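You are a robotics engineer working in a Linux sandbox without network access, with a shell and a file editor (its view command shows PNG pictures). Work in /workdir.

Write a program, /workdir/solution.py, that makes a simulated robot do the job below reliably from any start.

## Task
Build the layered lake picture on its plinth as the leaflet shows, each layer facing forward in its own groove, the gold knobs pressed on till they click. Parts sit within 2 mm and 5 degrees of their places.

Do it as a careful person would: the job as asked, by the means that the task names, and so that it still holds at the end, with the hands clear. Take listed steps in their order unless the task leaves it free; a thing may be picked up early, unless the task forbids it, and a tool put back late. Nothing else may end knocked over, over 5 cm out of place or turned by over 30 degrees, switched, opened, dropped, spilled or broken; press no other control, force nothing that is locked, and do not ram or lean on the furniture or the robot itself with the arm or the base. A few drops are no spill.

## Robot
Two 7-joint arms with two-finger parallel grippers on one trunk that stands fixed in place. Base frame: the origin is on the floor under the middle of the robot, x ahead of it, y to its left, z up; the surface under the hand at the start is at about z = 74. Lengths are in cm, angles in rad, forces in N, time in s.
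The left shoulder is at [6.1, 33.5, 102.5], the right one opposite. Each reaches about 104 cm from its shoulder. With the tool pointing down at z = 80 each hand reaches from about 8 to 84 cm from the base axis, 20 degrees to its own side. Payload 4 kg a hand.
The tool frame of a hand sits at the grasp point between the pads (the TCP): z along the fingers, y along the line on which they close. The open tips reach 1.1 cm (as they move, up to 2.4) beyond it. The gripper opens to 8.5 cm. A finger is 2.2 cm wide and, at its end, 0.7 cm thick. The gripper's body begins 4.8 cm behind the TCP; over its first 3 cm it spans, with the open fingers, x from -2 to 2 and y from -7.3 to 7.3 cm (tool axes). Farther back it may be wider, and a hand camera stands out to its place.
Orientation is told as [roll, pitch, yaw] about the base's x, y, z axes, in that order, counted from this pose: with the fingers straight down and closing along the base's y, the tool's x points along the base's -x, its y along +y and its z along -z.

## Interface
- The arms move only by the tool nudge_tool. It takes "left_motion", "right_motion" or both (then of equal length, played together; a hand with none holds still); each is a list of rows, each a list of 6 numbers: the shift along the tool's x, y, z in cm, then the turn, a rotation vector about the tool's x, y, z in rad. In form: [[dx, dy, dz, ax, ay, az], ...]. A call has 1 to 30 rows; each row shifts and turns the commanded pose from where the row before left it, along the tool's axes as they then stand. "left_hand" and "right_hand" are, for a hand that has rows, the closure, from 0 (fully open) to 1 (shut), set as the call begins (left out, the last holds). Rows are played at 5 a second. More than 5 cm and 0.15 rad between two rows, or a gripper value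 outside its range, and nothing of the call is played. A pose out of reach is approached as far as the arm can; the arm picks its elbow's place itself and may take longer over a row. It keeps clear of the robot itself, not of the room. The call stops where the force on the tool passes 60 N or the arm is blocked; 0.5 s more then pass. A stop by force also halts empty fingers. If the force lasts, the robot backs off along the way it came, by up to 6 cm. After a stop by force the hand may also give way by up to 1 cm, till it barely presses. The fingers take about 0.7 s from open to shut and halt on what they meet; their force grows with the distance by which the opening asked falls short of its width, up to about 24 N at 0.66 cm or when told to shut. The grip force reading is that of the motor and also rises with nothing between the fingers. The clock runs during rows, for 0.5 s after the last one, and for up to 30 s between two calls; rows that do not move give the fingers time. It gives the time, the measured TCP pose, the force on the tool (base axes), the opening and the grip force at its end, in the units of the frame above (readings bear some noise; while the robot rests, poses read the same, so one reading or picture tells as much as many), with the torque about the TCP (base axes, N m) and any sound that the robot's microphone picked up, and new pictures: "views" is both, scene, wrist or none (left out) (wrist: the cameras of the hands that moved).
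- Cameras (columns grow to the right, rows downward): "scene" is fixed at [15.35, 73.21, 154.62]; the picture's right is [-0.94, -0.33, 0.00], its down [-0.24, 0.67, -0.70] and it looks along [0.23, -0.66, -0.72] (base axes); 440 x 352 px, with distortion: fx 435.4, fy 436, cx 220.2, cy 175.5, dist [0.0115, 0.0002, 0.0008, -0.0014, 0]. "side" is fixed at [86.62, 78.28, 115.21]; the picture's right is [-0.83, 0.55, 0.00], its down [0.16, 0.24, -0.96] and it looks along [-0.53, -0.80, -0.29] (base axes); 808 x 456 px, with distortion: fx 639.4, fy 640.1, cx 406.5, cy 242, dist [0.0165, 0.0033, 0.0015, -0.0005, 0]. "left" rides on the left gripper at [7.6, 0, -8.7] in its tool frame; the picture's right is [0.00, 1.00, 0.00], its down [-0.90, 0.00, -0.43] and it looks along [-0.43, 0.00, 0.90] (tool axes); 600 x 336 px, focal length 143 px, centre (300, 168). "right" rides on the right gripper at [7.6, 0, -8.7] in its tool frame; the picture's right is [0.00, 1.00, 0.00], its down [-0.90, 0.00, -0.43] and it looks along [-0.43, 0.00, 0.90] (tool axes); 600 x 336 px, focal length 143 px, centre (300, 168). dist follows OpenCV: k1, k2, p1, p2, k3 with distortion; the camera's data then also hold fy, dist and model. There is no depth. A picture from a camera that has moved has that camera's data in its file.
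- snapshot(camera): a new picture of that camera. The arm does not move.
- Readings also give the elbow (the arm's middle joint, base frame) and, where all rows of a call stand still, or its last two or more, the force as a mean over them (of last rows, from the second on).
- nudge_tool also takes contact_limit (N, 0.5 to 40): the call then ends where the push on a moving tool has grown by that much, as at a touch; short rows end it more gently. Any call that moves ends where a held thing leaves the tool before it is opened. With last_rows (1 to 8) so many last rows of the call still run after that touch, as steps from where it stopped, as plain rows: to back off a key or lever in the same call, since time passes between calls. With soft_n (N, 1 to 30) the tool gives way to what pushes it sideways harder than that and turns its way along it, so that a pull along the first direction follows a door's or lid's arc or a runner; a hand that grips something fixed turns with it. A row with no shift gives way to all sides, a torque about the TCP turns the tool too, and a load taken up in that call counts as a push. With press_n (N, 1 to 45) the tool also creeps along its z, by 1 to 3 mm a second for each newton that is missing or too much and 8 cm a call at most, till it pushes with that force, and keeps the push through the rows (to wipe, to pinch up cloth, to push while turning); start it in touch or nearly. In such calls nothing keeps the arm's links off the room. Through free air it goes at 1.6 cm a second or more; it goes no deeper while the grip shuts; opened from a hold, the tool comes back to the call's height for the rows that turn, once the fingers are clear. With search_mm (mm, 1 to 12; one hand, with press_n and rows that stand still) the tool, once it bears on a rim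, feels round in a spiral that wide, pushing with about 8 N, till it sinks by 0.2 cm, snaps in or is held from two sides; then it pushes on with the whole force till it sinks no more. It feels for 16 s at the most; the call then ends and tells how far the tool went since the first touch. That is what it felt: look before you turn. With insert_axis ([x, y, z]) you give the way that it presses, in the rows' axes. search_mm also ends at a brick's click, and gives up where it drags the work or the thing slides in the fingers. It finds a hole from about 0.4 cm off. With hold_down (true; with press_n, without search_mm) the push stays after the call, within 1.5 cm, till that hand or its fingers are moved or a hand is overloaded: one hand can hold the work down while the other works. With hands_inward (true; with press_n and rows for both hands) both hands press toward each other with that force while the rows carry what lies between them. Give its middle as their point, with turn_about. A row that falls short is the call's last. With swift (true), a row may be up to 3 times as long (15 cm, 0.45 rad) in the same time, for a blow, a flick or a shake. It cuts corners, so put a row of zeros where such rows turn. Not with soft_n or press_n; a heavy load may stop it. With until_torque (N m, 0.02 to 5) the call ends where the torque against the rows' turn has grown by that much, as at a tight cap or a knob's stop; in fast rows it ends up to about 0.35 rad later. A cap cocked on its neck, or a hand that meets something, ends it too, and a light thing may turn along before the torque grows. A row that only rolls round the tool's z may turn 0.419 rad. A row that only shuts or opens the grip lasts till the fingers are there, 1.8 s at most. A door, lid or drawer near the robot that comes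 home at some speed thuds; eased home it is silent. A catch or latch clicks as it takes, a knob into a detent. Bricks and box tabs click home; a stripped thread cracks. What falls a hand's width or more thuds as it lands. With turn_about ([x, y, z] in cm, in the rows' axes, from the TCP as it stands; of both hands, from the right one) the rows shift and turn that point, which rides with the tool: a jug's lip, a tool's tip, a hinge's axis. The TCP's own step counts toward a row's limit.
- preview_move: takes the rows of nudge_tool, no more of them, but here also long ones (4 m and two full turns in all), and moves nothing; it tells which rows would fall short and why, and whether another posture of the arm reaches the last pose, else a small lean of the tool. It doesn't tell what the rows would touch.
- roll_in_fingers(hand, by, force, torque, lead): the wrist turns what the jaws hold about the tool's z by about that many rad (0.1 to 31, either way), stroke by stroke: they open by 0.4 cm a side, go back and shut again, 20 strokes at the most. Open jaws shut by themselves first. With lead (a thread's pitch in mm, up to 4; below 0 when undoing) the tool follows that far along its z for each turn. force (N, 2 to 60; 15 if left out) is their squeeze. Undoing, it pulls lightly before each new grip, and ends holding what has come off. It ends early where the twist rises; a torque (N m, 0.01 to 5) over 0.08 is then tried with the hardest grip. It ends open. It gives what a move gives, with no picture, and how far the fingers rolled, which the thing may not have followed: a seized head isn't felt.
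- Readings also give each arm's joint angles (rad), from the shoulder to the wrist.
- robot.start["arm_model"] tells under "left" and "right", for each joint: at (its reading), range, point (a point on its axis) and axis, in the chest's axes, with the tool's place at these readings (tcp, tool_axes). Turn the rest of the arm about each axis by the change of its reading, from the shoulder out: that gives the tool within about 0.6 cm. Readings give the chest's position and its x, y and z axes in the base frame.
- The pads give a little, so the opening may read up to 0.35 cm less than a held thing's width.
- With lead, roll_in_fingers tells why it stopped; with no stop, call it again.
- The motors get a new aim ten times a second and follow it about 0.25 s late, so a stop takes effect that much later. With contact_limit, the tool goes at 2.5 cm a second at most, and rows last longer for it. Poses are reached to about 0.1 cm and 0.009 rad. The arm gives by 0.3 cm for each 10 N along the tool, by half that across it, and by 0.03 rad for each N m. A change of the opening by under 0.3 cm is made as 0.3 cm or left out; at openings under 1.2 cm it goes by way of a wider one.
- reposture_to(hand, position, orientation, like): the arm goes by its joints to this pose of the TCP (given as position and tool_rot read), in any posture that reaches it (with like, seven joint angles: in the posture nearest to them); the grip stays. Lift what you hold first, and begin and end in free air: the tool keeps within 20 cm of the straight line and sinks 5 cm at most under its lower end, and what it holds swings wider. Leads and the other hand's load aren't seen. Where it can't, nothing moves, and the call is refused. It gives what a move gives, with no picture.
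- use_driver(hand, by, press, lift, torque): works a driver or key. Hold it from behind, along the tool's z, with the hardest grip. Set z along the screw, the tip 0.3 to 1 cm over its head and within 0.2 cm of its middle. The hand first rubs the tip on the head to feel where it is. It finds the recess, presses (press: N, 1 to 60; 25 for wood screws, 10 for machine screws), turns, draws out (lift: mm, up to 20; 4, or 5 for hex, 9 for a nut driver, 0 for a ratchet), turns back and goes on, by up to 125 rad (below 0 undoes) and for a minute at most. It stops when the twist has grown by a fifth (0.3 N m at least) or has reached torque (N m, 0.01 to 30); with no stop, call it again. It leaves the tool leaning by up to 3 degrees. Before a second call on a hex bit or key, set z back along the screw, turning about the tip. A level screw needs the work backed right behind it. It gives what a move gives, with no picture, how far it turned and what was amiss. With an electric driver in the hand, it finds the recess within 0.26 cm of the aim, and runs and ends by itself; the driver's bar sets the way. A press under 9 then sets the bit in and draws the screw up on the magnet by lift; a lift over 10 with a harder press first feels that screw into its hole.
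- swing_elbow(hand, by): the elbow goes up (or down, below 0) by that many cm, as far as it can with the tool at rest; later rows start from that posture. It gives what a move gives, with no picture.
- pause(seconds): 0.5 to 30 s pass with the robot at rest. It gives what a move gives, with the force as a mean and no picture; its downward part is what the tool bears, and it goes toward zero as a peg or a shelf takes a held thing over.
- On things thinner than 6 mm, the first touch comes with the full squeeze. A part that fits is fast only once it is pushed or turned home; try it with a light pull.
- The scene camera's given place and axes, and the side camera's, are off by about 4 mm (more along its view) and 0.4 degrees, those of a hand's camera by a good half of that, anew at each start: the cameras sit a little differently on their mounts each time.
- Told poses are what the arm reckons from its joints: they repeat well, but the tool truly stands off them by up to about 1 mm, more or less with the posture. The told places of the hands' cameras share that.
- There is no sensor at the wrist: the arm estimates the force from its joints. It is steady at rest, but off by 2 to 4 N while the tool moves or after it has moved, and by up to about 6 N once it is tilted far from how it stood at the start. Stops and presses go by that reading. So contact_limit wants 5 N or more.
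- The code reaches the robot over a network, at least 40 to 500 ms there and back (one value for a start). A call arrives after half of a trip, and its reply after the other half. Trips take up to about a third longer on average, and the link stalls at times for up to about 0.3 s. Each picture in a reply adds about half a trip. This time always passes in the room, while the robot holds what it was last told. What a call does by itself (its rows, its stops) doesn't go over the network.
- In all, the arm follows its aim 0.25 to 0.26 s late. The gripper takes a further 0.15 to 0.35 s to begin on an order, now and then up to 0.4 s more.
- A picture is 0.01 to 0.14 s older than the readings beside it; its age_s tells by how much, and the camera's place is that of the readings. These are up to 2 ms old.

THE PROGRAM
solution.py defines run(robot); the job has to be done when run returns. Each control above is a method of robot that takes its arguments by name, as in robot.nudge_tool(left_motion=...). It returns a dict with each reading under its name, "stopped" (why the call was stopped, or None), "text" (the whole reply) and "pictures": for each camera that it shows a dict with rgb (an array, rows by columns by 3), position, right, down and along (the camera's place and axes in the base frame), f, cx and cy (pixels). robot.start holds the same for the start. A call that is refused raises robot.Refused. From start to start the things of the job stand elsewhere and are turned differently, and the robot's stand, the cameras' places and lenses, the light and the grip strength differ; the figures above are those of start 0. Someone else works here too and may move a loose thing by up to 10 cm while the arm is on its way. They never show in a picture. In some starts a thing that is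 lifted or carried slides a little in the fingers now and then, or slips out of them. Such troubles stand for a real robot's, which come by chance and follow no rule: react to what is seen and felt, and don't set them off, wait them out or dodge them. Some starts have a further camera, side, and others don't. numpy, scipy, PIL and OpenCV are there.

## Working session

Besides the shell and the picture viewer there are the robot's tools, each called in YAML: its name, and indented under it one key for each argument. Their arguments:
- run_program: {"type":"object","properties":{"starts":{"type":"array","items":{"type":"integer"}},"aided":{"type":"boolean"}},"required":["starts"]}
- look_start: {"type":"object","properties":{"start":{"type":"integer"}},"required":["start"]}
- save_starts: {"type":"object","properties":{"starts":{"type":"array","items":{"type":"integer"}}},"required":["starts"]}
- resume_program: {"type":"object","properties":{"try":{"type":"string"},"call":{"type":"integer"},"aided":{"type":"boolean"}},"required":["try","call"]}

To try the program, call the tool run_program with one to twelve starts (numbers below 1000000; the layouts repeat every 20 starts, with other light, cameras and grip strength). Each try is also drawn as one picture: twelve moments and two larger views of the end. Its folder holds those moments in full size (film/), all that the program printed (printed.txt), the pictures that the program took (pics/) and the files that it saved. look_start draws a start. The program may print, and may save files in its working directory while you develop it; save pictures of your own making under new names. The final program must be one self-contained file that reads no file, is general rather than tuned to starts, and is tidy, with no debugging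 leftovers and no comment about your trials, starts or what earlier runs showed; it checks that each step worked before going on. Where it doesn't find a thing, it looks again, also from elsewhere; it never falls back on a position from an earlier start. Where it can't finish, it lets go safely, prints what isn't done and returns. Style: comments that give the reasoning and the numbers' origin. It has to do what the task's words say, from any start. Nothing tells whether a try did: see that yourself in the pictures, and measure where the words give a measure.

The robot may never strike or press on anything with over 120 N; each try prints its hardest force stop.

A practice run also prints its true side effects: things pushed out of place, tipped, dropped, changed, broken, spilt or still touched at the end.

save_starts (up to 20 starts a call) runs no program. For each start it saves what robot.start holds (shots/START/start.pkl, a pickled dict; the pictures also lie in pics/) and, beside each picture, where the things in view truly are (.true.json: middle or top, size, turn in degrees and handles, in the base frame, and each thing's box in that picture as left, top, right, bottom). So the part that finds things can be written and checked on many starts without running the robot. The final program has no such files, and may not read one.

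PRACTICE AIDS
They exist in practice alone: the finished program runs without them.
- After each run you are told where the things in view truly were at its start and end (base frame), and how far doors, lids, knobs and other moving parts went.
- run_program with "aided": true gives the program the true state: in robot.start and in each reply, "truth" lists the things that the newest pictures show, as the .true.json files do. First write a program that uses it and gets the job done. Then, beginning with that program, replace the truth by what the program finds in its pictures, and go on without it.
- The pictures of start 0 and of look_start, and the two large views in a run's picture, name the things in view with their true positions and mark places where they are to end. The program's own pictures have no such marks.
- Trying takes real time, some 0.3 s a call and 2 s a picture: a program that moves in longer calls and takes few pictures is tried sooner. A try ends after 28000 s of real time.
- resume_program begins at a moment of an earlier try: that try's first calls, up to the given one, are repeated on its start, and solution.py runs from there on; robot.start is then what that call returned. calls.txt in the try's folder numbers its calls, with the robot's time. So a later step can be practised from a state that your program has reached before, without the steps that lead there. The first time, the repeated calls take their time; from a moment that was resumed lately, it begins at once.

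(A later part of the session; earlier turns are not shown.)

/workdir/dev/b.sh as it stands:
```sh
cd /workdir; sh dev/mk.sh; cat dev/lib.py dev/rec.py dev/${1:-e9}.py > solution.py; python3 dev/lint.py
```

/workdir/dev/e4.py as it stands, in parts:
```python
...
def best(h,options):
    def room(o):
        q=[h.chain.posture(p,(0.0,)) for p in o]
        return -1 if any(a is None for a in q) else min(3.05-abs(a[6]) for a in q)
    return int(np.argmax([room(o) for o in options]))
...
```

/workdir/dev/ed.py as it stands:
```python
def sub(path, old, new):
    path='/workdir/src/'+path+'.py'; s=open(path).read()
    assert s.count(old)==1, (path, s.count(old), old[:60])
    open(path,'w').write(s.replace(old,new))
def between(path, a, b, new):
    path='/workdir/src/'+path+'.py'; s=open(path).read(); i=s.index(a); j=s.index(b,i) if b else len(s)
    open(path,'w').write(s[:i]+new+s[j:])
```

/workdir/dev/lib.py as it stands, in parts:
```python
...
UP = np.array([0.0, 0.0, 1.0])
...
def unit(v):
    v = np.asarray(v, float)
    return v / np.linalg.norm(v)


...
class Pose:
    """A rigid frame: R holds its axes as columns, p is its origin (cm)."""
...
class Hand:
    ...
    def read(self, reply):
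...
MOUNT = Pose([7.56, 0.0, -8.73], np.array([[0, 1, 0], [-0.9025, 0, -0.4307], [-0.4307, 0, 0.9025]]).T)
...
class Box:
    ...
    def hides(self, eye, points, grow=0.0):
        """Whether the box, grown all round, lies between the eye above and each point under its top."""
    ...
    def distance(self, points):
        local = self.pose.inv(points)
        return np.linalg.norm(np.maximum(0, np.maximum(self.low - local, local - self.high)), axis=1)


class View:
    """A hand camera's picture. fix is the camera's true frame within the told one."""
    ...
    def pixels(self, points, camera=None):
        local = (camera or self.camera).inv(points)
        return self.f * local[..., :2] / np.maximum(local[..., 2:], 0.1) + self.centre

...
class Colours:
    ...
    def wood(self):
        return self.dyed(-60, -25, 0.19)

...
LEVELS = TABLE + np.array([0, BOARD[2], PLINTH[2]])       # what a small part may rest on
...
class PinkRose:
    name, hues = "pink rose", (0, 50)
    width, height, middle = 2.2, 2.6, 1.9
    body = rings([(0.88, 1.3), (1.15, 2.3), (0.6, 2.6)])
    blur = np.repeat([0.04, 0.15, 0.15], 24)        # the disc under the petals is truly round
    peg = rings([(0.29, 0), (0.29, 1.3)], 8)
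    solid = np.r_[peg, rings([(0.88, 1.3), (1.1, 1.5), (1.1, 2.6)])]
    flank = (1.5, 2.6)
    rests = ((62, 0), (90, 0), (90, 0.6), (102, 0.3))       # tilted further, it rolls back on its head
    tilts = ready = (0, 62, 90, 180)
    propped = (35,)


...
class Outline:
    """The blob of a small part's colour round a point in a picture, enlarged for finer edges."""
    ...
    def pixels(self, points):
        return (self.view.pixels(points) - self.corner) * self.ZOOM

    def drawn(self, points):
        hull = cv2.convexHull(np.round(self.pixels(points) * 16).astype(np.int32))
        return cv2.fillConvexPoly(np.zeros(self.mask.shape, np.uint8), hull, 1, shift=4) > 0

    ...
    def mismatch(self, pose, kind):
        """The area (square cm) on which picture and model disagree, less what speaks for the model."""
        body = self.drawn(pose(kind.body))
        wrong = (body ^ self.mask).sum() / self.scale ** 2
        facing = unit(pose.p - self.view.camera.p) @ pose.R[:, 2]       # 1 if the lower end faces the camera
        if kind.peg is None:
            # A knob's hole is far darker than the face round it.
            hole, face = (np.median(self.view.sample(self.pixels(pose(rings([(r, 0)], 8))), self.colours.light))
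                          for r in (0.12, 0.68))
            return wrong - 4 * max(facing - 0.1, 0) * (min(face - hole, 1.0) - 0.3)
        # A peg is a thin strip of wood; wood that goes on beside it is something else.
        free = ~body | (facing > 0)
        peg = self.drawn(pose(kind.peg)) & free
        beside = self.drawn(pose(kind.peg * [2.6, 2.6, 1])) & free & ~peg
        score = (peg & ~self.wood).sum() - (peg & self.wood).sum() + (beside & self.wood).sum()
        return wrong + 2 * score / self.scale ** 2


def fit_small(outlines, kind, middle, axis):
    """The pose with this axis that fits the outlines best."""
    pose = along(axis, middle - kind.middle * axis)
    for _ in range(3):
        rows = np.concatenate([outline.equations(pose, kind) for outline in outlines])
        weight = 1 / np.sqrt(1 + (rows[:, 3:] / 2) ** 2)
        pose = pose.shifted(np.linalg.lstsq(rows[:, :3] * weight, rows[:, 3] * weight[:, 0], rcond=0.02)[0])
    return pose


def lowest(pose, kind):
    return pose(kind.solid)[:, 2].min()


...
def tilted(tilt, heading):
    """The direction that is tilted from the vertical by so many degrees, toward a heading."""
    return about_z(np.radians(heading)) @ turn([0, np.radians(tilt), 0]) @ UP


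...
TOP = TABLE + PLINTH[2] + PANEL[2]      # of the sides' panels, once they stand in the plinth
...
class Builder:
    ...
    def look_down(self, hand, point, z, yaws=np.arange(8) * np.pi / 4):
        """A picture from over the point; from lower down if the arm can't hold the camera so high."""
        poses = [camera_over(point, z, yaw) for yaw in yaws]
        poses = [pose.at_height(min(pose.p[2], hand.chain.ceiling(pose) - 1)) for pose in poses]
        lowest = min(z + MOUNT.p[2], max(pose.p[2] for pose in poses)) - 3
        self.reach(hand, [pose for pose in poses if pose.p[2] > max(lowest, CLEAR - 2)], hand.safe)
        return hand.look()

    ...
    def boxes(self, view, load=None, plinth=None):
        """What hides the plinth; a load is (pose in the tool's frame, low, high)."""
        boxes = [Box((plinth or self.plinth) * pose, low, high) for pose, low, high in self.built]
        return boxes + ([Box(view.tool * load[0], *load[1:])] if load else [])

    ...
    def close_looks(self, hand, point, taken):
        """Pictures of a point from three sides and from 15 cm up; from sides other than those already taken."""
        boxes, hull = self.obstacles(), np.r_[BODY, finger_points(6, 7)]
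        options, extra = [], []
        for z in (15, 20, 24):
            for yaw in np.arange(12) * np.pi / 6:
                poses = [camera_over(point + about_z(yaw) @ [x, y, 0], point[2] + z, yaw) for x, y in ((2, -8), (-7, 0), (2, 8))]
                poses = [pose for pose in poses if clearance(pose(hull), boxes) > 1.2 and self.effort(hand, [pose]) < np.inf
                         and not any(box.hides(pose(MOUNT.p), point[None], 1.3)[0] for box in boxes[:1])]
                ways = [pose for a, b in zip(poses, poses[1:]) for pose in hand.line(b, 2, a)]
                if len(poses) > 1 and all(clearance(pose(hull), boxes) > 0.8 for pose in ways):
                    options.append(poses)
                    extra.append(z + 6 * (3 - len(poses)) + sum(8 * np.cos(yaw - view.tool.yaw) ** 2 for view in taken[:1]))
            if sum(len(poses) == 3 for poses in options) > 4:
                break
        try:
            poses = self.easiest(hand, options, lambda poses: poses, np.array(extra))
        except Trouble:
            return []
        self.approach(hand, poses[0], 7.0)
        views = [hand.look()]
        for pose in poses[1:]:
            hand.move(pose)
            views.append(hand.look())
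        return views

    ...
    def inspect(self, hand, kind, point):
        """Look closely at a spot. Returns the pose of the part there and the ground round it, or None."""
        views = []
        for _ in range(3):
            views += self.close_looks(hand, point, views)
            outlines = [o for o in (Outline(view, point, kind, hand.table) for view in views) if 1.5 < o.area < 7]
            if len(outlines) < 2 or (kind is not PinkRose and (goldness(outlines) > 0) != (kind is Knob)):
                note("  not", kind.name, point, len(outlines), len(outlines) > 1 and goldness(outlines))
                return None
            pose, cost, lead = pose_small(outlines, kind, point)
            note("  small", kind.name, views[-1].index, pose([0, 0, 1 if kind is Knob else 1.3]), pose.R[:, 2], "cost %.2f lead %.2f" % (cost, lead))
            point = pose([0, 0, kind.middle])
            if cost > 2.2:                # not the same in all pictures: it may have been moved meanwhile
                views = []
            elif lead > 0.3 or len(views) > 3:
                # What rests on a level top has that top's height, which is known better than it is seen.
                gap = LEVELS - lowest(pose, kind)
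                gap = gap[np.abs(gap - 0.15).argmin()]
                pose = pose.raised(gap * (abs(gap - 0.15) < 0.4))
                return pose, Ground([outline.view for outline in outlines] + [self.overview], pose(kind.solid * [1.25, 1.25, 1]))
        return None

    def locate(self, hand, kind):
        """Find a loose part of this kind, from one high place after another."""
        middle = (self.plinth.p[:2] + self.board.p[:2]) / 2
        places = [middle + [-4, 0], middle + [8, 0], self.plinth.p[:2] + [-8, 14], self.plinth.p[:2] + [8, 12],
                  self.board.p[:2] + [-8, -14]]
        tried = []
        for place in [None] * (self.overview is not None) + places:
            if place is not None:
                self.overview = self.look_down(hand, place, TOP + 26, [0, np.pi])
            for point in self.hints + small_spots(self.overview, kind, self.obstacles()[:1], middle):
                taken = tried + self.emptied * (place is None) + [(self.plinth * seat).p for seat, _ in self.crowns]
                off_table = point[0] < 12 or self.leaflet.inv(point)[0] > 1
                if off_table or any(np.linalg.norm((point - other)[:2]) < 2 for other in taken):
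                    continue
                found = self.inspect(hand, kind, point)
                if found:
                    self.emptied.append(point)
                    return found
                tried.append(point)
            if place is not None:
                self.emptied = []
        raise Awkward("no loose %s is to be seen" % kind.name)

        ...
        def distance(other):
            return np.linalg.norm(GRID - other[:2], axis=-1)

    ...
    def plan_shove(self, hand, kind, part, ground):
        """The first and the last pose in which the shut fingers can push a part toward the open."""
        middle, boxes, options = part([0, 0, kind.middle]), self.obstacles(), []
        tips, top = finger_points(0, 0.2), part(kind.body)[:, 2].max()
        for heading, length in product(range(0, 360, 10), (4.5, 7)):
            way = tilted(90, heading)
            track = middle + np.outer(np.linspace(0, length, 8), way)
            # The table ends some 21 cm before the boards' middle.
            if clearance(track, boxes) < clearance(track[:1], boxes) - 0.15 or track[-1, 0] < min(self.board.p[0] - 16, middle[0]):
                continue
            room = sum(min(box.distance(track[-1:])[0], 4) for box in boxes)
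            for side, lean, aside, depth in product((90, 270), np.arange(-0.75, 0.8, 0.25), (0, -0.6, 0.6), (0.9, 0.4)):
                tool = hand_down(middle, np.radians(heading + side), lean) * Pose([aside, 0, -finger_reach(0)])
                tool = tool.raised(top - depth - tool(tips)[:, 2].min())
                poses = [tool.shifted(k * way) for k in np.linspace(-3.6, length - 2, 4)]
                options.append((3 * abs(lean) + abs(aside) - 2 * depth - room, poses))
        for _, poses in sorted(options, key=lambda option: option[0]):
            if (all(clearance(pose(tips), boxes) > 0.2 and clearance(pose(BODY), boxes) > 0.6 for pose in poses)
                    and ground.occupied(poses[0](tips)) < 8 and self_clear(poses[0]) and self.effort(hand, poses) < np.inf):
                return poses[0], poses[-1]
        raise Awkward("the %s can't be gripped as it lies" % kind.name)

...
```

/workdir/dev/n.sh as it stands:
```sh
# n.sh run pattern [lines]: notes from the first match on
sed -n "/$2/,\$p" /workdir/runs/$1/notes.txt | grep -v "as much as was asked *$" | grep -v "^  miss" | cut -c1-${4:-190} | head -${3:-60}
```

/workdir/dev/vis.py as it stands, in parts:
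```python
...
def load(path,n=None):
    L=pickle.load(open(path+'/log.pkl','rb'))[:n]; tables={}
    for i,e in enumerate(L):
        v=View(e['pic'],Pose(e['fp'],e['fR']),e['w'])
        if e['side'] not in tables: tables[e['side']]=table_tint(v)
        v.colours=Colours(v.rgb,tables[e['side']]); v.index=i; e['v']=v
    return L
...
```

View /workdir/v/a.png

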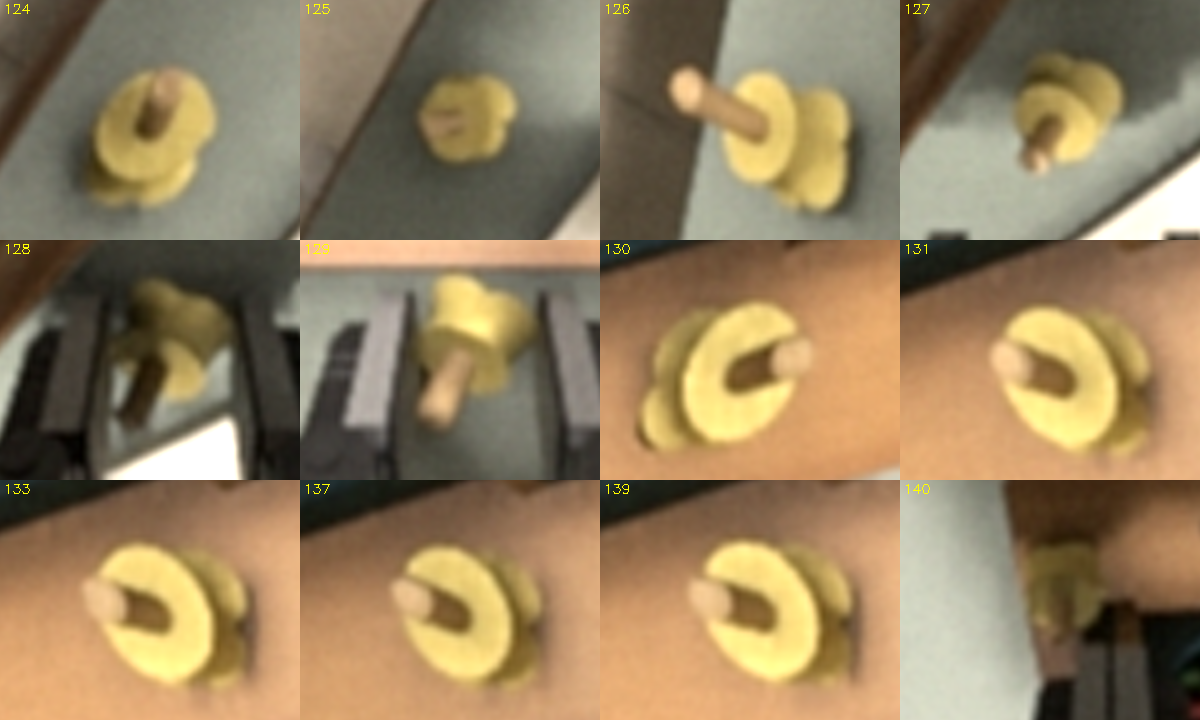

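```bash
cd /workdir; sed -n 150,284p src/f_small.py; for f in t90 t93; do echo "--$f"; head -30 dev/$f.py | cut -c1-200; done
```

```text
    spots = []
    for number, window in enumerate(ndimage.find_objects(blobs), 1):
        pixels = np.argwhere(blobs[window] == number) + [window[0].start, window[1].start]
        pixel = pixels.mean(0)[::-1]
        if view.rays(pixel)[2] > -0.2:
            continue
        point = view.on_level(pixel, TABLE + 1.7)
        area = len(pixels) * (view.camera.inv(point)[2] / view.f) ** 2
        if 1.2 < area < 12 and len(pixels) > 0.35 * blobs[window].size and view.shows(point[None], boxes, 0)[0]:
            red, blue, _ = np.median(colours.tint[tuple(pixels.T)], 0)
            gold = red + 0.2 * blue > 0.11
            other = kind is not PinkRose and gold != (kind is Knob)
            spots.append((np.linalg.norm(point[:2] - middle) + 25 * other, point))
    return [point for cost, point in sorted(spots, key=lambda spot: spot[0]) if cost < 75]


# ---------------------------------------------------------------- room for the gripper

def filled(low, high, spacing):
    """Points through a box and through its mirror image across the tool's y."""
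    steps = [np.linspace(a, b, int(np.ceil((b - a) / spacing)) + 1) for a, b in zip(low, high)]
    points = np.stack(np.meshgrid(*steps), -1).reshape(-1, 3)
    return np.r_[points, points * [1, -1, 1]]


def finger_points(width, opening):
    """The pads and the links behind them, all the way from this opening to a part's width."""
    near, far, tip = width / 2 + 0.1, opening / 2, finger_reach(width)
    return np.r_[filled([-1.1, near, tip - 2], [1.1, far + 0.66, tip], 0.7),
                 filled([-0.7, far + 1.35, tip - 2], [0.7, far + 1.35, tip - 0.65], 0.7)]


@cache
def body_points(opening):
    """The hand behind the fingers, from the description and from pictures of it.

    In turn: the linkage, which widens toward the body; the body; the camera and its arm; the box opposite;
    the shelf behind them; the wrist.
    """
    links = [filled([-1.9, 0, -1.3 - k], [1.9, min(opening / 2 + 2.2 + 0.75 * k, 7.3), -1.3 - k], 1.5) for k in (0, 1.2, 2.4, 3.6)]
    return np.concatenate([*links, filled([-2, 0, -9], [2, 7.3, -6], 2),
                           filled([6.2, 0, -11.8], [9.6, 1.5, -8.4], 2), filled([5, 0, -11.5], [5, 1, -10.5], 2),
                           filled([-5.7, 0, -12], [-3.5, 1.7, -8.3], 2), filled([4, 0, -16.5], [7.5, 4.6, -14.2], 2.5),
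                           rings([(4.0, z) for z in (-10.2, -12, -14, -16)] + [(7, z) for z in range(-19, -38, -3)], 12)])


BODY = body_points(3.5)         # opened for a knob or a rose


def hand_boxes(tool, width):
    """The same as boxes, and the fingers, for a hand that holds something this wide."""
    return [Box(tool, [-1.1, -width / 2 - 1.4, -1.3], [1.1, width / 2 + 1.4, finger_reach(width)]),
            Box(tool, [-2, -4.5, -4.8], [2, 4.5, -1.3]), Box(tool, [-2, -7.3, -8.5], [2, 7.3, -4.8]),
            Box(tool, [-5.6, -4.5, -17], [9.7, 4.5, -8.5]), Box(tool, [-7, -7, -38], [7, 7, -17])]


def clearance(points, boxes):
    return min(points[:, 2].min() - TABLE, *(box.distance(points).min() for box in boxes))


class Ground:
    """What the pictures show of the other loose things round a part, which lies within these points."""

    def __init__(self, views, points):
        self.maps = []
        for view in views:
            # 1 for bare ground, -1 for a thing, 0 for the part itself and for deep shade.
            colours = view.colours
            marks = np.float32(colours.strength < 0.15) * (colours.light > -1.6) - (colours.strength > 0.2)
            own = cv2.convexHull(np.round(view.pixels(points)).astype(np.int32))
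            self.maps.append((view, cv2.fillConvexPoly(marks, own, 0)))

    def occupied(self, points):
        """How many points may lie in a thing: no picture shows bare ground behind them, and some show a thing."""
        points = points[points[:, 2] < TABLE + 3.5]
        bare, thing = np.zeros((2, len(points)), bool)
        for view, marks in self.maps if len(points) else []:
            pixels = view.pixels(points)
            seen = view.sample(pixels[:, None], marks)[:, 0] * view.inside(pixels)
            bare |= seen > 0.5
            thing |= seen < -0.5
        return (thing & ~bare).sum()


def round_grips(kind, lean):
    """Tool poses in a round part's frame at this lean, each with its flaw: the less it holds, the more."""
    tip, grips = finger_reach(kind.width), []
    flank = np.linspace([0, 0, kind.flank[0]], [0, 0, kind.flank[1]], 20)
    for across in (0, 0.4, -0.4, 0.8, -0.8):
        for depth in np.arange(-0.3, 1.7, 0.15):
            grip = hand_down(flank.mean(0), 0, lean) * Pose([across, 0, depth - tip])
            local = grip.inv(flank)
            held = np.ptp(kind.flank) * ((np.abs(local[:, 0]) < 1.1) & (local[:, 2] < tip)).mean()
            if held > 0.55:
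                grips.append((2 * (np.ptp(kind.flank) - held) - depth + abs(across), grip))
    return sorted(grips, key=lambda grip: grip[0])


def end_grips(yaw):
    """A lying knob can also be taken by its two ends, though only to be laid down elsewhere."""
    middle = Pose([0, 0, Knob.middle], turn([0, np.pi / 2, 0]) @ about_z(yaw + np.pi / 2))
    return sorted(((1.5 - depth + abs(across), middle * Pose([across, 0, depth - finger_reach(Knob.height)]))
                   for depth in (0.7, 0.3) for across in (0, 0.4, -0.4, 0.8, -0.8)), key=lambda grip: grip[0])


def self_clear(tool):
    """Whether the wrist, 31 cm behind the TCP, stays well off the robot's trunk."""
    return tool([0, 0, -31])[0] > 17


def tilted(tilt, heading):
    """The direction that is tilted from the vertical by so many degrees, toward a heading."""
    return about_z(np.radians(heading)) @ turn([0, np.radians(tilt), 0]) @ UP


def headings(tilt, step=45):
    return range(0, 360 if 1 < tilt < 179 else 1, step)


def tilt_of(pose):
    return np.degrees(np.arccos(np.clip(pose.R[2, 2], -1, 1)))


def seen_shift(hand, view, kind, pose):
    """How far a small part is seen from this pose, across the line of sight; None if it isn't seen."""
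    middle = pose([0, 0, kind.middle])
    outline = Outline(view, middle, kind, hand.table)
    return fit_small([outline], kind, middle, pose.R[:, 2]).p - pose.p if outline.area > 1 else None


def pattern(spacing, radius):
    """Level shifts on a honeycomb, the nearest first."""
    steps = np.arange(-8, 9)
    points = [spacing * np.array([i + j / 2, j * np.sqrt(3) / 2, 0]) for i in steps for j in steps]
    return sorted((p for p in points if np.linalg.norm(p) < radius), key=lambda p: np.hypot(p[0], 1.3 * p[1]))
--t90
exec(open('/workdir/dev/t81.py').read().split("if __name__")[0])
for s,k,kind,pt,sign,cr in ((205,86,GreenRose,[30,-9.8,75],1,2),(205,90,GreenRose,[30,-9.8,75],1,2),(313,110,PinkRose,[41.8,16.7,75],-1,2)):
    b,hand,pose,ground,L=state('031',s,k,kind,pt)
    b.left.table=b.right.table=hand.table
    goal=(b.plinth*Pose([sign*ROSE_HOLE[0],ROSE_HOLE[1],-PEG])).raised(.55)
    print(s,hand.side,'in plinth frame',b.plinth.inv(pose([0,0,kind.middle])),'board x',b.board.p[0])
    t=time.time()
    try:
        a,c=b.plan_shove(hand,kind,pose,ground)
        print('  ',b.plinth.inv(a([0,0,2.4])),b.plinth.inv(c([0,0,2.4])),'lean %.0f'%(180-tilt_of(a)), b.plinth.R.T@a.R[:,2])
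        moved=pose.shifted((c.p-a.p)*(1-1.6/np.linalg.norm(c.p-a.p))); print("  ->",moved([0,0,1.9]))
        w,heir=b.plan_step(hand,kind,moved,ground,goal,[])
        if w: pick,put,grip=w; print('  way',heir and heir.side,put.p,'tilt put %.0f lean %.0f pick %.0f put %.0f'%(tilt_of(put),180-tilt_of(grip),180-tilt_of(pick*grip),180-tilt_of(put*grip)),grip.in
        else: print('  none')
    except Trouble as e: print('  ',e)
    print('  %.1fs'%(time.time()-t))
--t93
exec(open('/workdir/dev/vis.py').read())
import re
out=[]
for d in sorted(glob.glob('runs/03[12]_start*')):
    try: L=pickle.load(open(d+'/log.pkl','rb'))
    except Exception: continue
    tables={}
    for e in L:
        if e['side'] not in tables: tables[e['side']]=table_tint(View(e['pic'],Pose(e['fp'],e['fR']),e['w']))
    seen=set()
    for m in re.finditer(r'small (gold knob|green rose|pink rose) (\d+) \[([^\]]*)\]',open(d+'/notes.txt').read()):
        k=int(m.group(2)); p=np.array(m.group(3).split(),float); ks=[]
        for j in range(k,0,-1):
            if 'close_looks' not in L[j]['tag'] or len(ks)==6: break
            ks.insert(0,j)
        T=[t for t in L[k]['truth'] if m.group(1).split()[1] in t['name']]
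        if not T: continue
        t=min(T,key=lambda t:np.linalg.norm(t['centre']-p)); key=(tuple(t['centre']),len(ks),L[k]['side'])
        if key in seen or np.linalg.norm(t['centre']-p)>2: continue
        seen.add(key)
        out.append(dict(d=d[5:],k=k,kind=m.group(1),p=p,t=t,table=tables[L[k]['side']],es=[{a:L[j][a] for a in ('pic','fp','fR','w')} for j in ks]))
pickle.dump(out,open('dev/small2.pkl','wb')); print(len(out), sorted(o['t']['tilt'] for o in out if 'rose' in o['kind']), sorted(o['t']['tilt'] for o in out if 'knob' in o['kind']))
```

```bash
cd /workdir; sed -i "s/runs\/03\[12\]_start\*/runs\/03[0-37]_start*/" dev/t93.py; timeout 500 python3 dev/t93.py | python3 -c "
import sys,re,collections
s=sys.stdin.read(); a=re.findall(r'\[([^\]]*)\]',s); print(s[:6])
for x in a: print(sorted(collections.Counter(int(v) for v in x.split(',')).items()))"; cat dev/t94.py | cut -c1-220 | head -20;  cat dev/t95.py | cut -c1-220 | head -20
```

```text
291 [0
[(0, 80), (3, 2), (29, 2), (59, 2), (61, 2), (62, 21), (90, 2), (153, 1), (180, 10)]
[(0, 95), (87, 16), (90, 58)]
exec(open('/workdir/dev/vis.py').read())
K={k.name:k for k in (Knob,PinkRose,GreenRose)}
for o in pickle.load(open('dev/small2.pkl','rb')):
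    kind=K[o['kind']]
    if kind is Knob: continue
    vs=[View(e['pic'],Pose(e['fp'],e['fR']),e['w']) for e in o['es']]
    ol=[x for x in (Outline(v,o['p'],kind,o['table']) for v in vs) if 1.5<x.area<7]
    if len(ol)<2: continue
    def trial(tilt,heading):
        pose=fit_small(ol,kind,o['p'],tilted(tilt,heading))
        return np.mean([x.mismatch(pose,kind) for x in ol])+2*max(np.abs(LEVELS-lowest(pose,kind)).min()-0.3,0)
    c={t:min(trial(t,h) for h in range(0,360 if 0<t<180 else 1,15)) for t in (0,30,45,62,76,90,120,150,180)}
    print(o['d'],o['k'],o['kind'][0],len(ol),'true',o['t']['tilt'],' '.join('%d:%.2f'%x for x in c.items()),'best',min(c,key=c.get))
exec(open('/workdir/dev/t81.py').read().split("if __name__")[0])
b,hand,pose,ground,L=state('032',201,77,GreenRose,[39.9,-29,75.5]); b.left.table=b.right.table
goal=(b.plinth*Pose([ROSE_HOLE[0],ROSE_HOLE[1],-PEG])).raised(.55); print(pose([0,0,1.3]),pose.R[:,2])
t=time.time(); (pick,put,grip),heir=b.plan_step(hand,GreenRose,pose,ground,goal,[]); print(heir.side,put.p,tilt_of(put),180-tilt_of(pick*grip),180-tilt_of(put*grip),grip.inv([0,0,2.05]),time.time()-t)
```

```bash
cd /workdir; cat > dev/t104.py <<'E'
exec(open('/workdir/dev/vis.py').read())
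from multiprocessing import Pool
K={k.name:k for k in (Knob,PinkRose,GreenRose)}
D=[o for o in pickle.load(open('dev/small2.pkl','rb')) if 'rose' in o['kind']]
def job(o):
    kind=K[o['kind']]
    vs=[View(e['pic'],Pose(e['fp'],e['fR']),e['w']) for e in o['es']]
    ol=[x for x in (Outline(v,o['p'],kind,o['table']) for v in vs) if 1.5<x.area<7]
    if len(ol)<2: return None
    def trial(tilt,heading):
        pose=fit_small(ol,kind,o['p'],tilted(tilt,heading))
        return np.mean([x.mismatch(pose,kind) for x in ol])+2*max(np.abs(LEVELS-lowest(pose,kind)).min()-0.3,0)
    return {t:min(trial(t,h) for h in range(0,360 if 0<t<180 else 1,15)) for t in (0,32,62,90,120,152,180)},len(ol)
with Pool(2) as p: R=p.map(job,D)
pickle.dump(R,open('/tmp/r104.pkl','wb'))
for o,r in zip(D,R):
    if r is None: continue
    c,n=r; best=min(c,key=c.get); t=o['t']['tilt']
    if abs(best-t)>10 or c[best]>1.0 or t in(153,29): print(o['d'],o['k'],o['kind'][0],n,'true',t,' '.join('%d:%.2f'%x for x in c.items()),'best',best)
print(np.percentile([min(r[0].values()) for r in R if r],[10,50,90,100]))
E
time timeout 570 python3 dev/t104.py
```

```text
031_start200 98 g 3 true 0 0:1.36 32:1.56 62:2.23 90:2.98 120:3.09 152:2.91 180:3.81 best 0
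031_start200 103 p 2 true 0 0:1.10 32:1.10 62:2.33 90:3.21 120:3.33 152:3.23 180:2.73 best 0
031_start201 75 g 3 true 0 0:1.16 32:1.46 62:2.34 90:3.26 120:3.53 152:3.78 180:3.99 best 0
031_start201 80 g 3 true 0 0:1.06 32:1.40 62:2.54 90:3.52 120:3.72 152:4.03 180:3.51 best 0
031_start205 74 g 3 true 0 0:1.17 32:1.40 62:2.54 90:3.23 120:3.58 152:3.93 180:3.65 best 0
031_start205 86 g 2 true 59 0:2.90 32:2.54 62:1.46 90:2.45 120:3.09 152:2.98 180:4.20 best 62
031_start205 90 g 2 true 59 0:3.20 32:2.01 62:1.21 90:2.07 120:3.11 152:3.04 180:4.01 best 62
031_start211 69 g 3 true 0 0:1.08 32:1.37 62:2.58 90:3.36 120:3.81 152:4.02 180:3.63 best 0
031_start211 75 p 3 true 0 0:1.32 32:1.54 62:2.79 90:3.57 120:3.83 152:4.04 180:3.65 best 0
031_start214 79 g 3 true 0 0:1.40 32:1.66 62:2.49 90:3.20 120:3.55 152:3.94 180:3.90 best 0
031_start214 84 g 3 true 0 0:1.44 32:1.67 62:2.87 90:3.48 120:3.92 152:4.07 180:3.69 best 0
031_start214 90 p 3 true 0 0:1.24 32:1.56 62:2.09 90:2.56 120:3.01 152:3.22 180:3.64 best 0
031_start214 95 p 3 true 0 0:1.55 32:1.70 62:2.04 90:2.55 120:2.78 152:3.14 180:3.42 best 0
031_start216 103 g 3 true 0 0:1.15 32:1.56 62:2.89 90:3.64 120:3.76 152:4.07 180:3.67 best 0
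031_start216 220 p 3 true 62 0:3.84 32:2.65 62:1.08 90:2.20 120:3.49 152:3.60 180:3.59 best 62
031_start22 143 g 3 true 61 0:1.87 32:1.87 62:1.06 90:2.11 120:3.01 152:3.28 180:3.64 best 62
031_start22 149 p 3 true 0 0:1.32 32:1.57 62:2.70 90:3.46 120:3.61 152:4.09 180:3.90 best 0
031_start313 89 g 3 true 0 0:1.22 32:1.42 62:2.26 90:3.24 120:3.45 152:3.76 180:3.76 best 0
031_start313 110 p 2 true 180 0:3.78 32:3.49 62:2.64 90:3.09 120:3.84 152:2.82 180:1.29 best 180
031_start319 75 p 3 true 0 0:1.13 32:1.36 62:1.79 90:2.53 120:2.98 152:2.83 180:3.58 best 0
032_start201 71 g 3 true 0 0:1.25 32:1.54 62:2.33 90:3.18 120:3.51 152:3.78 180:4.15 best 0
032_start201 77 g 3 true 29 0:2.01 32:1.53 62:2.09 90:2.45 120:3.05 152:3.02 180:3.28 best 32
032_start201 80 g 6 true 29 0:2.07 32:1.67 62:2.29 90:2.83 120:3.21 152:3.27 180:3.48 best 32
032_start201 90 p 3 true 0 0:1.32 32:1.52 62:2.36 90:3.09 120:3.61 152:3.98 180:4.42 best 0
032_start205 77 g 3 true 0 0:1.22 32:1.48 62:2.55 90:3.26 120:3.58 152:4.05 180:3.67 best 0
032_start205 83 p 3 true 0 0:1.46 32:1.59 62:2.36 90:3.20 120:3.43 152:3.68 180:3.37 best 0
032_start216 82 g 3 true 0 0:1.11 32:1.46 62:2.76 90:3.58 120:3.72 152:3.99 180:3.61 best 0
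032_start216 88 p 3 true 0 0:1.18 32:1.42 62:2.03 90:2.58 120:3.05 152:2.86 180:3.85 best 0
032_start302 117 g 3 true 61 0:1.93 32:2.03 62:1.72 90:2.33 120:3.15 152:3.56 180:4.08 best 62
032_start302 123 p 3 true 0 0:1.35 32:1.61 62:2.77 90:3.48 120:3.67 152:4.15 180:3.87 best 0
032_start306 116 g 3 true 0 0:1.27 32:1.55 62:2.64 90:3.25 120:3.54 152:3.91 180:3.83 best 0
032_start313 90 g 3 true 0 0:1.17 32:1.48 62:2.43 90:3.33 120:3.62 152:3.92 180:3.82 best 0
032_start403 70 g 3 true 0 0:1.21 32:1.46 62:2.57 90:3.41 120:3.79 152:3.92 180:3.52 best 0
032_start403 76 p 3 true 0 0:1.37 32:1.62 62:2.81 90:3.42 120:3.71 152:4.11 180:3.75 best 0
032_start409 75 g 2 true 0 0:0.96 32:0.92 62:2.05 90:3.43 120:3.57 152:3.54 180:3.19 best 32
032_start409 81 p 3 true 0 0:1.09 32:1.43 62:2.10 90:2.51 120:3.10 152:2.92 180:3.71 best 0
032_start410 87 g 3 true 0 0:1.14 32:1.40 62:2.57 90:3.32 120:3.57 152:4.02 180:3.86 best 0
032_start410 93 p 3 true 62 0:2.20 32:2.06 62:1.06 90:2.05 120:2.78 152:3.42 180:3.75 best 62
032_start412 76 g 3 true 0 0:1.23 32:1.51 62:2.64 90:3.43 120:3.57 152:4.04 180:3.68 best 0
032_start412 82 p 3 true 0 0:1.20 32:1.53 62:1.95 90:2.38 120:2.90 152:3.03 180:3.56 best 0
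032_start417 71 g 3 true 0 0:1.34 32:1.57 62:2.46 90:3.19 120:3.43 152:3.88 180:4.44 best 0
032_start417 77 p 3 true 0 0:1.13 32:1.44 62:1.99 90:2.60 120:3.10 152:2.95 180:3.72 best 0
033_start420 71 g 3 true 0 0:1.05 32:1.19 62:2.01 90:2.80 120:3.00 152:2.75 180:3.75 best 0
033_start420 76 p 2 true 0 0:1.70 32:1.74 62:2.55 90:3.17 120:3.42 152:3.39 180:3.42 best 0
033_start421 71 g 3 true 0 0:1.06 32:1.40 62:2.29 90:3.22 120:3.52 152:3.72 180:3.68 best 0
033_start421 77 p 3 true 0 0:1.29 32:1.37 62:2.41 90:2.78 120:3.40 152:3.72 180:3.89 best 0
033_start422 109 p 3 true 0 0:1.13 32:1.43 62:2.73 90:3.50 120:3.71 152:4.00 180:3.70 best 0
033_start424 77 g 3 true 0 0:1.11 32:1.41 62:2.35 90:3.27 120:3.66 152:3.96 180:3.77 best 0
033_start424 82 p 2 true 3 0:1.39 32:1.77 62:1.85 90:2.82 120:3.58 152:3.66 180:3.81 best 0
033_start424 88 p 3 true 62 0:2.26 32:1.73 62:1.15 90:2.17 120:2.98 152:3.23 180:3.32 best 62
033_start425 74 g 3 true 0 0:1.23 32:1.50 62:2.41 90:3.10 120:3.49 152:3.86 180:3.71 best 0
033_start425 80 p 3 true 0 0:1.60 32:1.73 62:2.40 90:3.16 120:3.46 152:3.70 180:3.49 best 0
033_start425 87 p 2 true 0 0:1.65 32:1.78 62:2.96 90:3.35 120:3.89 152:3.79 180:5.48 best 0
033_start425 94 p 2 true 0 0:1.68 32:1.80 62:2.99 90:3.27 120:3.83 152:3.67 180:5.50 best 0
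033_start425 108 p 2 true 0 0:1.73 32:1.85 62:2.97 90:3.28 120:3.78 152:3.64 180:5.52 best 0
033_start426 94 g 3 true 0 0:1.21 32:1.49 62:2.62 90:3.27 120:3.60 152:3.89 180:3.76 best 0
033_start427 115 g 3 true 0 0:1.16 32:1.39 62:1.94 90:2.66 120:2.91 152:2.80 180:3.24 best 0
033_start427 121 p 3 true 0 0:1.26 32:1.64 62:2.72 90:3.23 120:3.51 152:4.13 180:3.84 best 0
033_start428 70 g 3 true 0 0:1.28 32:1.31 62:2.21 90:2.96 120:3.28 152:2.94 180:3.37 best 0
033_start428 78 g 3 true 0 0:1.66 32:1.46 62:2.15 90:2.96 120:3.21 152:2.81 180:3.15 best 32
033_start428 80 g 5 true 0 0:1.74 32:1.44 62:2.09 90:3.14 120:3.29 152:2.91 180:3.22 best 32
033_start428 88 g 3 true 0 0:1.81 32:1.36 62:2.13 90:2.92 120:3.36 152:2.83 180:3.01 best 32
033_start428 90 g 5 true 0 0:1.82 32:1.26 62:2.12 90:2.96 120:3.29 152:2.95 180:3.14 best 32
033_start428 96 p 3 true 0 0:1.58 32:1.72 62:2.67 90:3.36 120:3.63 152:4.09 180:4.15 best 0
033_start434 71 g 3 true 0 0:1.50 32:1.71 62:2.29 90:2.94 120:3.29 152:3.73 180:4.29 best 0
033_start434 77 p 3 true 0 0:1.54 32:1.83 62:2.15 90:2.83 120:3.12 152:3.33 180:3.71 best 0
033_start439 76 p 3 true 0 0:1.22 32:1.48 62:1.82 90:2.54 120:3.08 152:2.98 180:3.56 best 0
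037_start440 70 g 3 true 0 0:1.28 32:1.53 62:2.02 90:2.75 120:2.90 152:2.94 180:3.95 best 0
037_start440 75 p 2 true 0 0:1.67 32:1.84 62:2.50 90:3.14 120:3.40 152:3.28 180:3.57 best 0
037_start443 70 g 3 true 0 0:1.27 32:1.40 62:2.43 90:3.38 120:3.60 152:3.87 180:3.67 best 0
037_start443 76 p 3 true 0 0:1.56 32:1.77 62:2.68 90:3.12 120:3.60 152:4.12 180:4.19 best 0
037_start444 70 g 3 true 0 0:1.15 32:1.50 62:2.34 90:3.19 120:3.75 152:3.97 180:3.76 best 0
037_start444 77 p 2 true 3 0:1.44 32:1.84 62:1.87 90:2.82 120:3.86 152:3.67 180:3.69 best 0
037_start444 83 p 3 true 62 0:2.81 32:2.18 62:1.68 90:1.90 120:3.39 152:3.62 180:4.14 best 62
037_start444 88 p 3 true 62 0:2.06 32:1.98 62:1.08 90:2.24 120:2.98 152:3.57 180:3.77 best 62
037_start446 126 g 3 true 153 0:3.54 32:3.17 62:2.45 90:3.15 120:3.27 152:1.55 180:3.27 best 152
037_start446 131 g 2 true 180 0:2.29 32:1.96 62:3.71 90:4.01 120:4.63 152:3.54 180:3.84 best 32
037_start446 133 g 4 true 180 0:2.23 32:1.95 62:3.65 90:3.93 120:4.56 152:3.39 180:3.95 best 32
037_start448 72 g 3 true 0 0:1.34 32:1.29 62:2.11 90:2.90 120:3.15 152:2.94 180:3.35 best 32
037_start448 78 p 3 true 0 0:1.58 32:1.76 62:2.32 90:3.03 120:3.41 152:3.80 180:4.28 best 0
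037_start449 68 g 2 true 0 0:0.99 32:0.84 62:1.85 90:3.18 120:3.24 152:3.50 180:3.27 best 32
037_start449 74 p 3 true 0 0:1.22 32:1.34 62:1.87 90:2.43 120:3.08 152:2.96 180:3.54 best 0
037_start451 86 g 3 true 0 0:1.10 32:1.42 62:2.56 90:3.34 120:3.73 152:4.06 180:3.70 best 0
037_start451 92 p 3 true 0 0:1.50 32:1.66 62:2.64 90:3.22 120:3.66 152:4.18 180:4.07 best 0
037_start453 90 g 3 true 0 0:1.15 32:1.52 62:2.43 90:3.17 120:3.52 152:3.92 180:4.03 best 0
037_start454 72 g 3 true 0 0:1.23 32:1.48 62:2.50 90:3.34 120:3.57 152:3.95 180:3.66 best 0
037_start454 78 p 3 true 0 0:1.44 32:1.71 62:2.19 90:2.72 120:3.24 152:3.20 180:3.73 best 0
037_start456 87 g 3 true 0 0:1.18 32:1.44 62:2.29 90:3.13 120:3.47 152:3.66 180:3.65 best 0
037_start456 93 p 3 true 0 0:1.61 32:1.87 62:2.27 90:2.81 120:3.17 152:3.42 180:3.81 best 0
037_start457 71 g 3 true 0 0:1.59 32:1.77 62:2.57 90:3.25 120:3.64 152:4.13 180:4.47 best 0
037_start457 77 p 3 true 0 0:1.26 32:1.53 62:2.10 90:2.50 120:3.10 152:3.10 180:3.81 best 0
037_start459 71 g 3 true 0 0:1.18 32:1.50 62:2.07 90:2.54 120:3.07 152:2.97 180:3.64 best 0
037_start459 77 p 3 true 0 0:1.31 32:1.51 62:1.90 90:2.56 120:3.07 152:3.00 180:3.54 best 0
[0.71 1.21 1.59 1.96]
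real	0m24.630s
user	0m42.115s
sys	0m1.479s
```

```bash
cd /workdir; cat > dev/t105.py <<'E'
exec(open('/workdir/dev/vis.py').read())
from multiprocessing import Pool
K={k.name:k for k in (Knob,PinkRose,GreenRose)}
D=[o for o in pickle.load(open('dev/small2.pkl','rb')) if 'rose' in o['kind']]
def terms(s,pose,kind):
    body=s.drawn(pose(kind.body)); facing=unit(pose.p-s.view.camera.p)@pose.R[:,2]
    free=~body|(facing>0); peg=s.drawn(pose(kind.peg))&free; beside=s.drawn(pose(kind.peg*[2.6,2.6,1]))&free&~peg
    core=s.drawn(pose(kind.body)*0.75+0.25*pose([0,0,kind.middle]))
    return np.array([(body^s.mask).sum(),((body^s.mask)&peg&s.wood).sum(),(peg&~s.wood).sum(),(peg&s.wood).sum(),(beside&s.wood).sum(),(core&s.wood&~peg).sum(),(beside&s.wood&~body).sum()])/s.scale**2
def job(o):
    kind=K[o['kind']]
    vs=[View(e['pic'],Pose(e['fp'],e['fR']),e['w']) for e in o['es']]
    ol=[x for x in (Outline(v,o['p'],kind,o['table']) for v in vs) if 1.5<x.area<7]
    if len(ol)<2: return None
    out=[]
    for t in (0,32,62,90,152,180):
        for h in range(0,360 if 0<t<180 else 1,15):
            pose=fit_small(ol,kind,o['p'],tilted(t,h))
            out.append((t,2*max(np.abs(LEVELS-lowest(pose,kind)).min()-0.3,0)+0.2*(t==32),np.array([terms(x,pose,kind) for x in ol])))
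    return out
import os
if not os.path.exists('/tmp/r105.pkl'):
    with Pool(2) as p: pickle.dump(p.map(job,D),open('/tmp/r105.pkl','wb'))
R=pickle.load(open('/tmp/r105.pkl','rb'))
F={'now':lambda w,wp,pn,pw,bw,cw,bo: w+2*(pn-pw+bw),
 'nopeg':lambda w,wp,pn,pw,bw,cw,bo: w-wp+2*(pn-pw+bw),
 'neutral':lambda w,wp,pn,pw,bw,cw,bo: w-wp+2*(pn+np.minimum(bw-pw,0)),
 'half':lambda w,wp,pn,pw,bw,cw,bo: w-wp+2*(pn+np.minimum(bw-pw,0.2)),
 'core':lambda w,wp,pn,pw,bw,cw,bo: w-wp+2*(pn-pw+bw+cw),
 'neutralcore':lambda w,wp,pn,pw,bw,cw,bo: w-wp+2*(pn+np.minimum(bw-pw,0)+cw),
 'halfcore':lambda w,wp,pn,pw,bw,cw,bo: w-wp+2*(pn+np.minimum(bw-pw,0.2)+cw)}
for name,f in F.items():
    bad=[];M=[];C=[]
    for o,r in zip(D,R):
        if not r: continue
        t=o['t']['tilt']; c=[(f(*x.T).mean()+a,tt) for tt,a,x in r]
        good=min(v for v,tt in c if abs(tt-t)<12); other=min(v for v,tt in c if abs(tt-t)>40); C.append(good)
        M.append(other-good); best=min(c)
        if abs(best[1]-t)>12: bad.append('%s/%d:%d>%d(%.2f)'%(o['d'][-3:],o['k'],t,best[1],good-best[0]))
    print(name,np.percentile(M,[0,2,5,10,50]),'max cost %.2f'%max(C),*bad)
E
time timeout 570 python3 dev/t105.py
```

```text
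now [-1.81  0.25  0.39  0.59  1.16] max cost 3.95 428/78:0>32(0.00) 428/80:0>32(0.10) 428/88:0>32(0.25) 428/90:0>32(0.36) 446/131:180>32(1.67) 446/133:180>32(1.81)
nopeg [-1.37  0.25  0.39  0.59  1.18] max cost 3.52 428/78:0>32(0.00) 428/80:0>32(0.10) 428/88:0>32(0.25) 428/90:0>32(0.36) 446/131:180>32(1.19) 446/133:180>32(1.37)
neutral [-0.55  0.16  0.36  0.59  1.18] max cost 1.87 428/80:0>32(0.09) 428/88:0>32(0.25) 428/90:0>32(0.36) 446/131:180>0(0.40) 446/133:180>0(0.55)
half [-0.55  0.31  0.39  0.59  1.14] max cost 2.08 428/78:0>32(0.00) 428/80:0>32(0.10) 428/88:0>32(0.25) 428/90:0>32(0.36) 446/131:180>0(0.40) 446/133:180>0(0.55)
core [-1.18  0.25  0.38  0.54  1.19] max cost 3.52 428/78:0>32(0.00) 428/80:0>32(0.10) 428/88:0>32(0.25) 428/90:0>32(0.36) 446/131:180>32(0.94) 446/133:180>32(1.18)
neutralcore [-0.33  0.15  0.35  0.56  1.18] max cost 2.03 428/80:0>32(0.09) 428/88:0>32(0.25) 428/90:0>32(0.36) 446/131:180>0(0.10) 446/133:180>0(0.33)
halfcore [-0.33  0.3   0.39  0.54  1.18] max cost 2.08 428/78:0>32(0.00) 428/80:0>32(0.10) 428/88:0>32(0.25) 428/90:0>32(0.36) 446/131:180>0(0.10) 446/133:180>0(0.33)
real	0m25.935s
user	0m44.407s
sys	0m1.498s
```

```bash
cd /workdir; python3 - <<'E'
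s=open('dev/t105.py').read()
a=s.index("F={'now'"); b=s.index("for name,f in F")
s=s[:a]+"F={(k,m):(lambda w,wp,pn,pw,bw,cw,bo,k=k,m=m: w-wp+2*(pn+np.minimum(bw-pw,m))+k*cw) for k in (2,4,6,8) for m in (0.1,0.2)}\n"+s[b:]
open('dev/t105.py','w').write(s)
E
python3 dev/t105.py | cut -c1-260
```

```text
(2, 0.1) [-0.33  0.3   0.34  0.54  1.17] max cost 2.04 428/78:0>32(0.00) 428/80:0>32(0.10) 428/88:0>32(0.25) 428/90:0>32(0.36) 446/131:180>0(0.10) 446/133:180>0(0.33)
(2, 0.2) [-0.33  0.3   0.39  0.54  1.18] max cost 2.08 428/78:0>32(0.00) 428/80:0>32(0.10) 428/88:0>32(0.25) 428/90:0>32(0.36) 446/131:180>0(0.10) 446/133:180>0(0.33)
(4, 0.1) [-0.1   0.29  0.34  0.5   1.17] max cost 2.27 428/78:0>32(0.01) 428/80:0>32(0.11) 428/88:0>32(0.25) 428/90:0>32(0.36) 446/133:180>0(0.10)
(4, 0.2) [-0.1   0.29  0.39  0.5   1.17] max cost 2.27 428/78:0>32(0.01) 428/80:0>32(0.11) 428/88:0>32(0.25) 428/90:0>32(0.36) 446/133:180>0(0.10)
(6, 0.1) [0.12 0.3  0.37 0.5  1.17] max cost 2.49 428/78:0>32(0.01) 428/80:0>32(0.11) 428/88:0>32(0.25) 428/90:0>32(0.36)
(6, 0.2) [0.12 0.32 0.39 0.49 1.17] max cost 2.49 428/78:0>32(0.01) 428/80:0>32(0.11) 428/88:0>32(0.25) 428/90:0>32(0.36)
(8, 0.1) [0.2  0.29 0.33 0.52 1.17] max cost 2.96 428/78:0>32(0.01) 428/80:0>32(0.11) 428/88:0>32(0.25) 428/90:0>32(0.36)
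(8, 0.2) [0.2  0.31 0.37 0.52 1.17] max cost 2.96 428/78:0>32(0.01) 428/80:0>32(0.11) 428/88:0>32(0.25) 428/90:0>32(0.36)
```

```bash
cd /workdir; python3 - <<'E'
exec(open('/workdir/dev/ed.py').read())
sub('f_small',"tilts = ready = (0, 62, 90, 180)","tilts = ready = (0, 62, 90, 152, 180)")
between('f_small',"        # A peg is a thin strip of wood;","def fit_small",'''        # A peg is a thin strip of wood. Wood that goes on beside it is the ground; wood amid the flower can only be the peg.
        free = ~body | (facing > 0)
        peg = self.drawn(pose(kind.peg)) & free
        beside = self.drawn(pose(kind.peg * [2.6, 2.6, 1])) & free & ~peg
        core = self.drawn(pose(0.75 * kind.body + 0.25 * kind.middle * UP)) & ~peg
        bare, excused, along_it, beside, amid = (pixels.sum() / self.scale ** 2 for pixels in (
            peg & ~self.wood, peg & self.wood & (body ^ self.mask), peg & self.wood, beside & self.wood, core & self.wood))
        return wrong - excused + 2 * bare + 2 * min(beside - along_it, 0.2) + 6 * amid


''')
sub('o_small',"if cost > 2.2:                #","if cost > 2.6:                #")
sub('o_small',"""        options, extra = [], []
        for z in (15, 20, 24):""","""        options, extra, margin = [], [], min(0.6 * boxes[0].distance(point[None])[0], 1.3)
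        for z in (15, 20, 24):""")
sub('o_small',"""                         and not any(box.hides(pose(MOUNT.p), point[None], 1.3)[0] for box in boxes[:1])]""","""                         and not boxes[0].hides(pose(MOUNT.p), point[None], margin)[0]]""")
sub('o_small',"""            if place is not None:
                self.overview = self.look_down(hand, place, TOP + 26, [0, np.pi])
            for point""","""            if place is not None:
                try:
                    self.overview = self.look_down(hand, place, TOP + 26, [0, np.pi])
                except Awkward:
                    continue
            for point""")
sub('o_small',"""            room = sum(min(box.distance(track[-1:])[0], 4) for box in boxes)
""","""            # More than 58 cm out, the arms can hardly lean their hands any more.
            room = sum(min(box.distance(track[-1:])[0], 4) for box in boxes) - 0.6 * max(track[-1, 0] - 58, 0)
""")
E
sh dev/b.sh; sh dev/n.sh 037_start451 "!! set_knob" 8 200; sh dev/n.sh 037_start451 "== set_knob" 14 200; sh dev/n.sh 037_start444 "== set_rose ..pink" 16 200
```

```text
never used: ['TRUTH', 'os', 'run', 'truth']
unused in cue {'view'}
!! set_knob out of the right hand's reach 307 
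  ~true in hand 77 gold knob [-0.07 -0.1   1.47] tilt 0
   before swing [-2.5  -0.43 -2.42  1.6  -0.29  1.22 -0.8 ]
   #309 t471 swing r {'hand': 'right', 'by': 30} [ 48.67 -24.36  98.73] F [-0.1 -0.4  0.6] w 1.89 right hand out of reach, approached as far as the arm can: row 1 [-2.61 -0.4  -2.59  1.61 -0.21  1.2  
== set_knob [1] left 315 t487
   before swing [-2.47 -0.53 -2.36  1.71 -0.41  1.08 -0.7 ]
   #316 t488 swing r {'hand': 'right', 'by': 30} [ 48.71 -24.26  92.55] F [0.9 0.1 0.8] w 3.08 right hand out of reach, approached as far as the arm can: row 1 [-2.71 -0.45 -2.72  1.72 -0.21  1.02 -0.
   #318 t497 repos r {'hand': 'right'} [ 41.86 -51.3  105.17] F [-0.2 -0.2  0.2] w 3.08  [-0.47  0.23  0.    1.58 -0.    1.33 -1.88]
== set_knob [-1] right 228 t362
  not gold knob [ 39.79 -24.44  75.7 ] 1 False
  small gold knob 61 [ 26.09 -32.32  75.96] [0. 0. 1.] cost 0.65 lead 0.57
  way None [ 30.03 -10.74  86.9 ] lean 15 pick 15 put 15 True [0.4  0.   1.77]
  before grip [ 0.02  0.05 -0.04]
  gripped 1.89 27 N [ 0.02  0.02 -0.04]
  ~true in hand 63 gold knob [ 0.42 -0.09  1.54] tilt 1
  ~true in hand 64 gold knob [ 0.45 -0.06  1.63] tilt 1
  plinth 64 [ 0.04 -0.25  0.01] 0.08 [0.01 0.01] 115 131
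  plate 64 [-0.    0.01  0.  ] 0.12282020947531405 [0.01 0.01] 67 83
  rim -0.05
  fed [0.06 0.1  0.  ] [-0.1   0.11  0.16] 0.89 0.85
  top 0.17
   #272 t427 nudge r {'press_n': 16, 'insert_axis': [0.006999942833473392, 0.0, 0.9999755001000414]} [ 30.14 -10.67  91.3 ] F [-1.  -1.  14.6] w 0.0 heard: snap 
== set_rose ['pink rose', -1] right 312 t532
  small pink rose 77 [ 29.99 -19.75  76.29] [0. 0. 1.] cost 1.60 lead 0.39
  way None [47.58 -4.97 75.65] lean 15 pick 15 put 15 True [-0.8   0.    1.76]
  before grip [ 0.01 -0.12  0.08]
  gripped 1.73 21 N [-0.03 -0.04 -0.13]
!! set_rose the fingers closed to 1.73 cm, not 2.20 332 
== set_rose ['pink rose', -1] right 334 t566
  small pink rose 83 [ 29.84 -19.25  75.46] [ 0.88 -0.05  0.47] cost 1.61 lead 0.67
!! set_rose the pink rose is easier for the other hand 342 
== set_rose ['pink rose', -1] left 344 t581
  small pink rose 88 [ 29.96 -19.21  75.53] [0.88 0.   0.47] cost 1.05 lead 1.07
  way None [47.58 -4.97 75.65] lean 38 pick 24 put 37 False [-0.8   0.    2.06]
  before grip [ 0.17 -0.04 -0.21]
   #359 t612 nudge l {'left_hand': 0.7494117647058823} [ 32.23 -19.26  77.65] F [-0.7 -0.3  1.6] w 2.25 stopped in row 3 (left hand): the held thing left the tool 
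  gripped 2.20 18 N [ 0.05  0.04 -0.07]
  ~true in hand 90 pegged paper rose [-1.24  0.04  2.78] tilt 62
```

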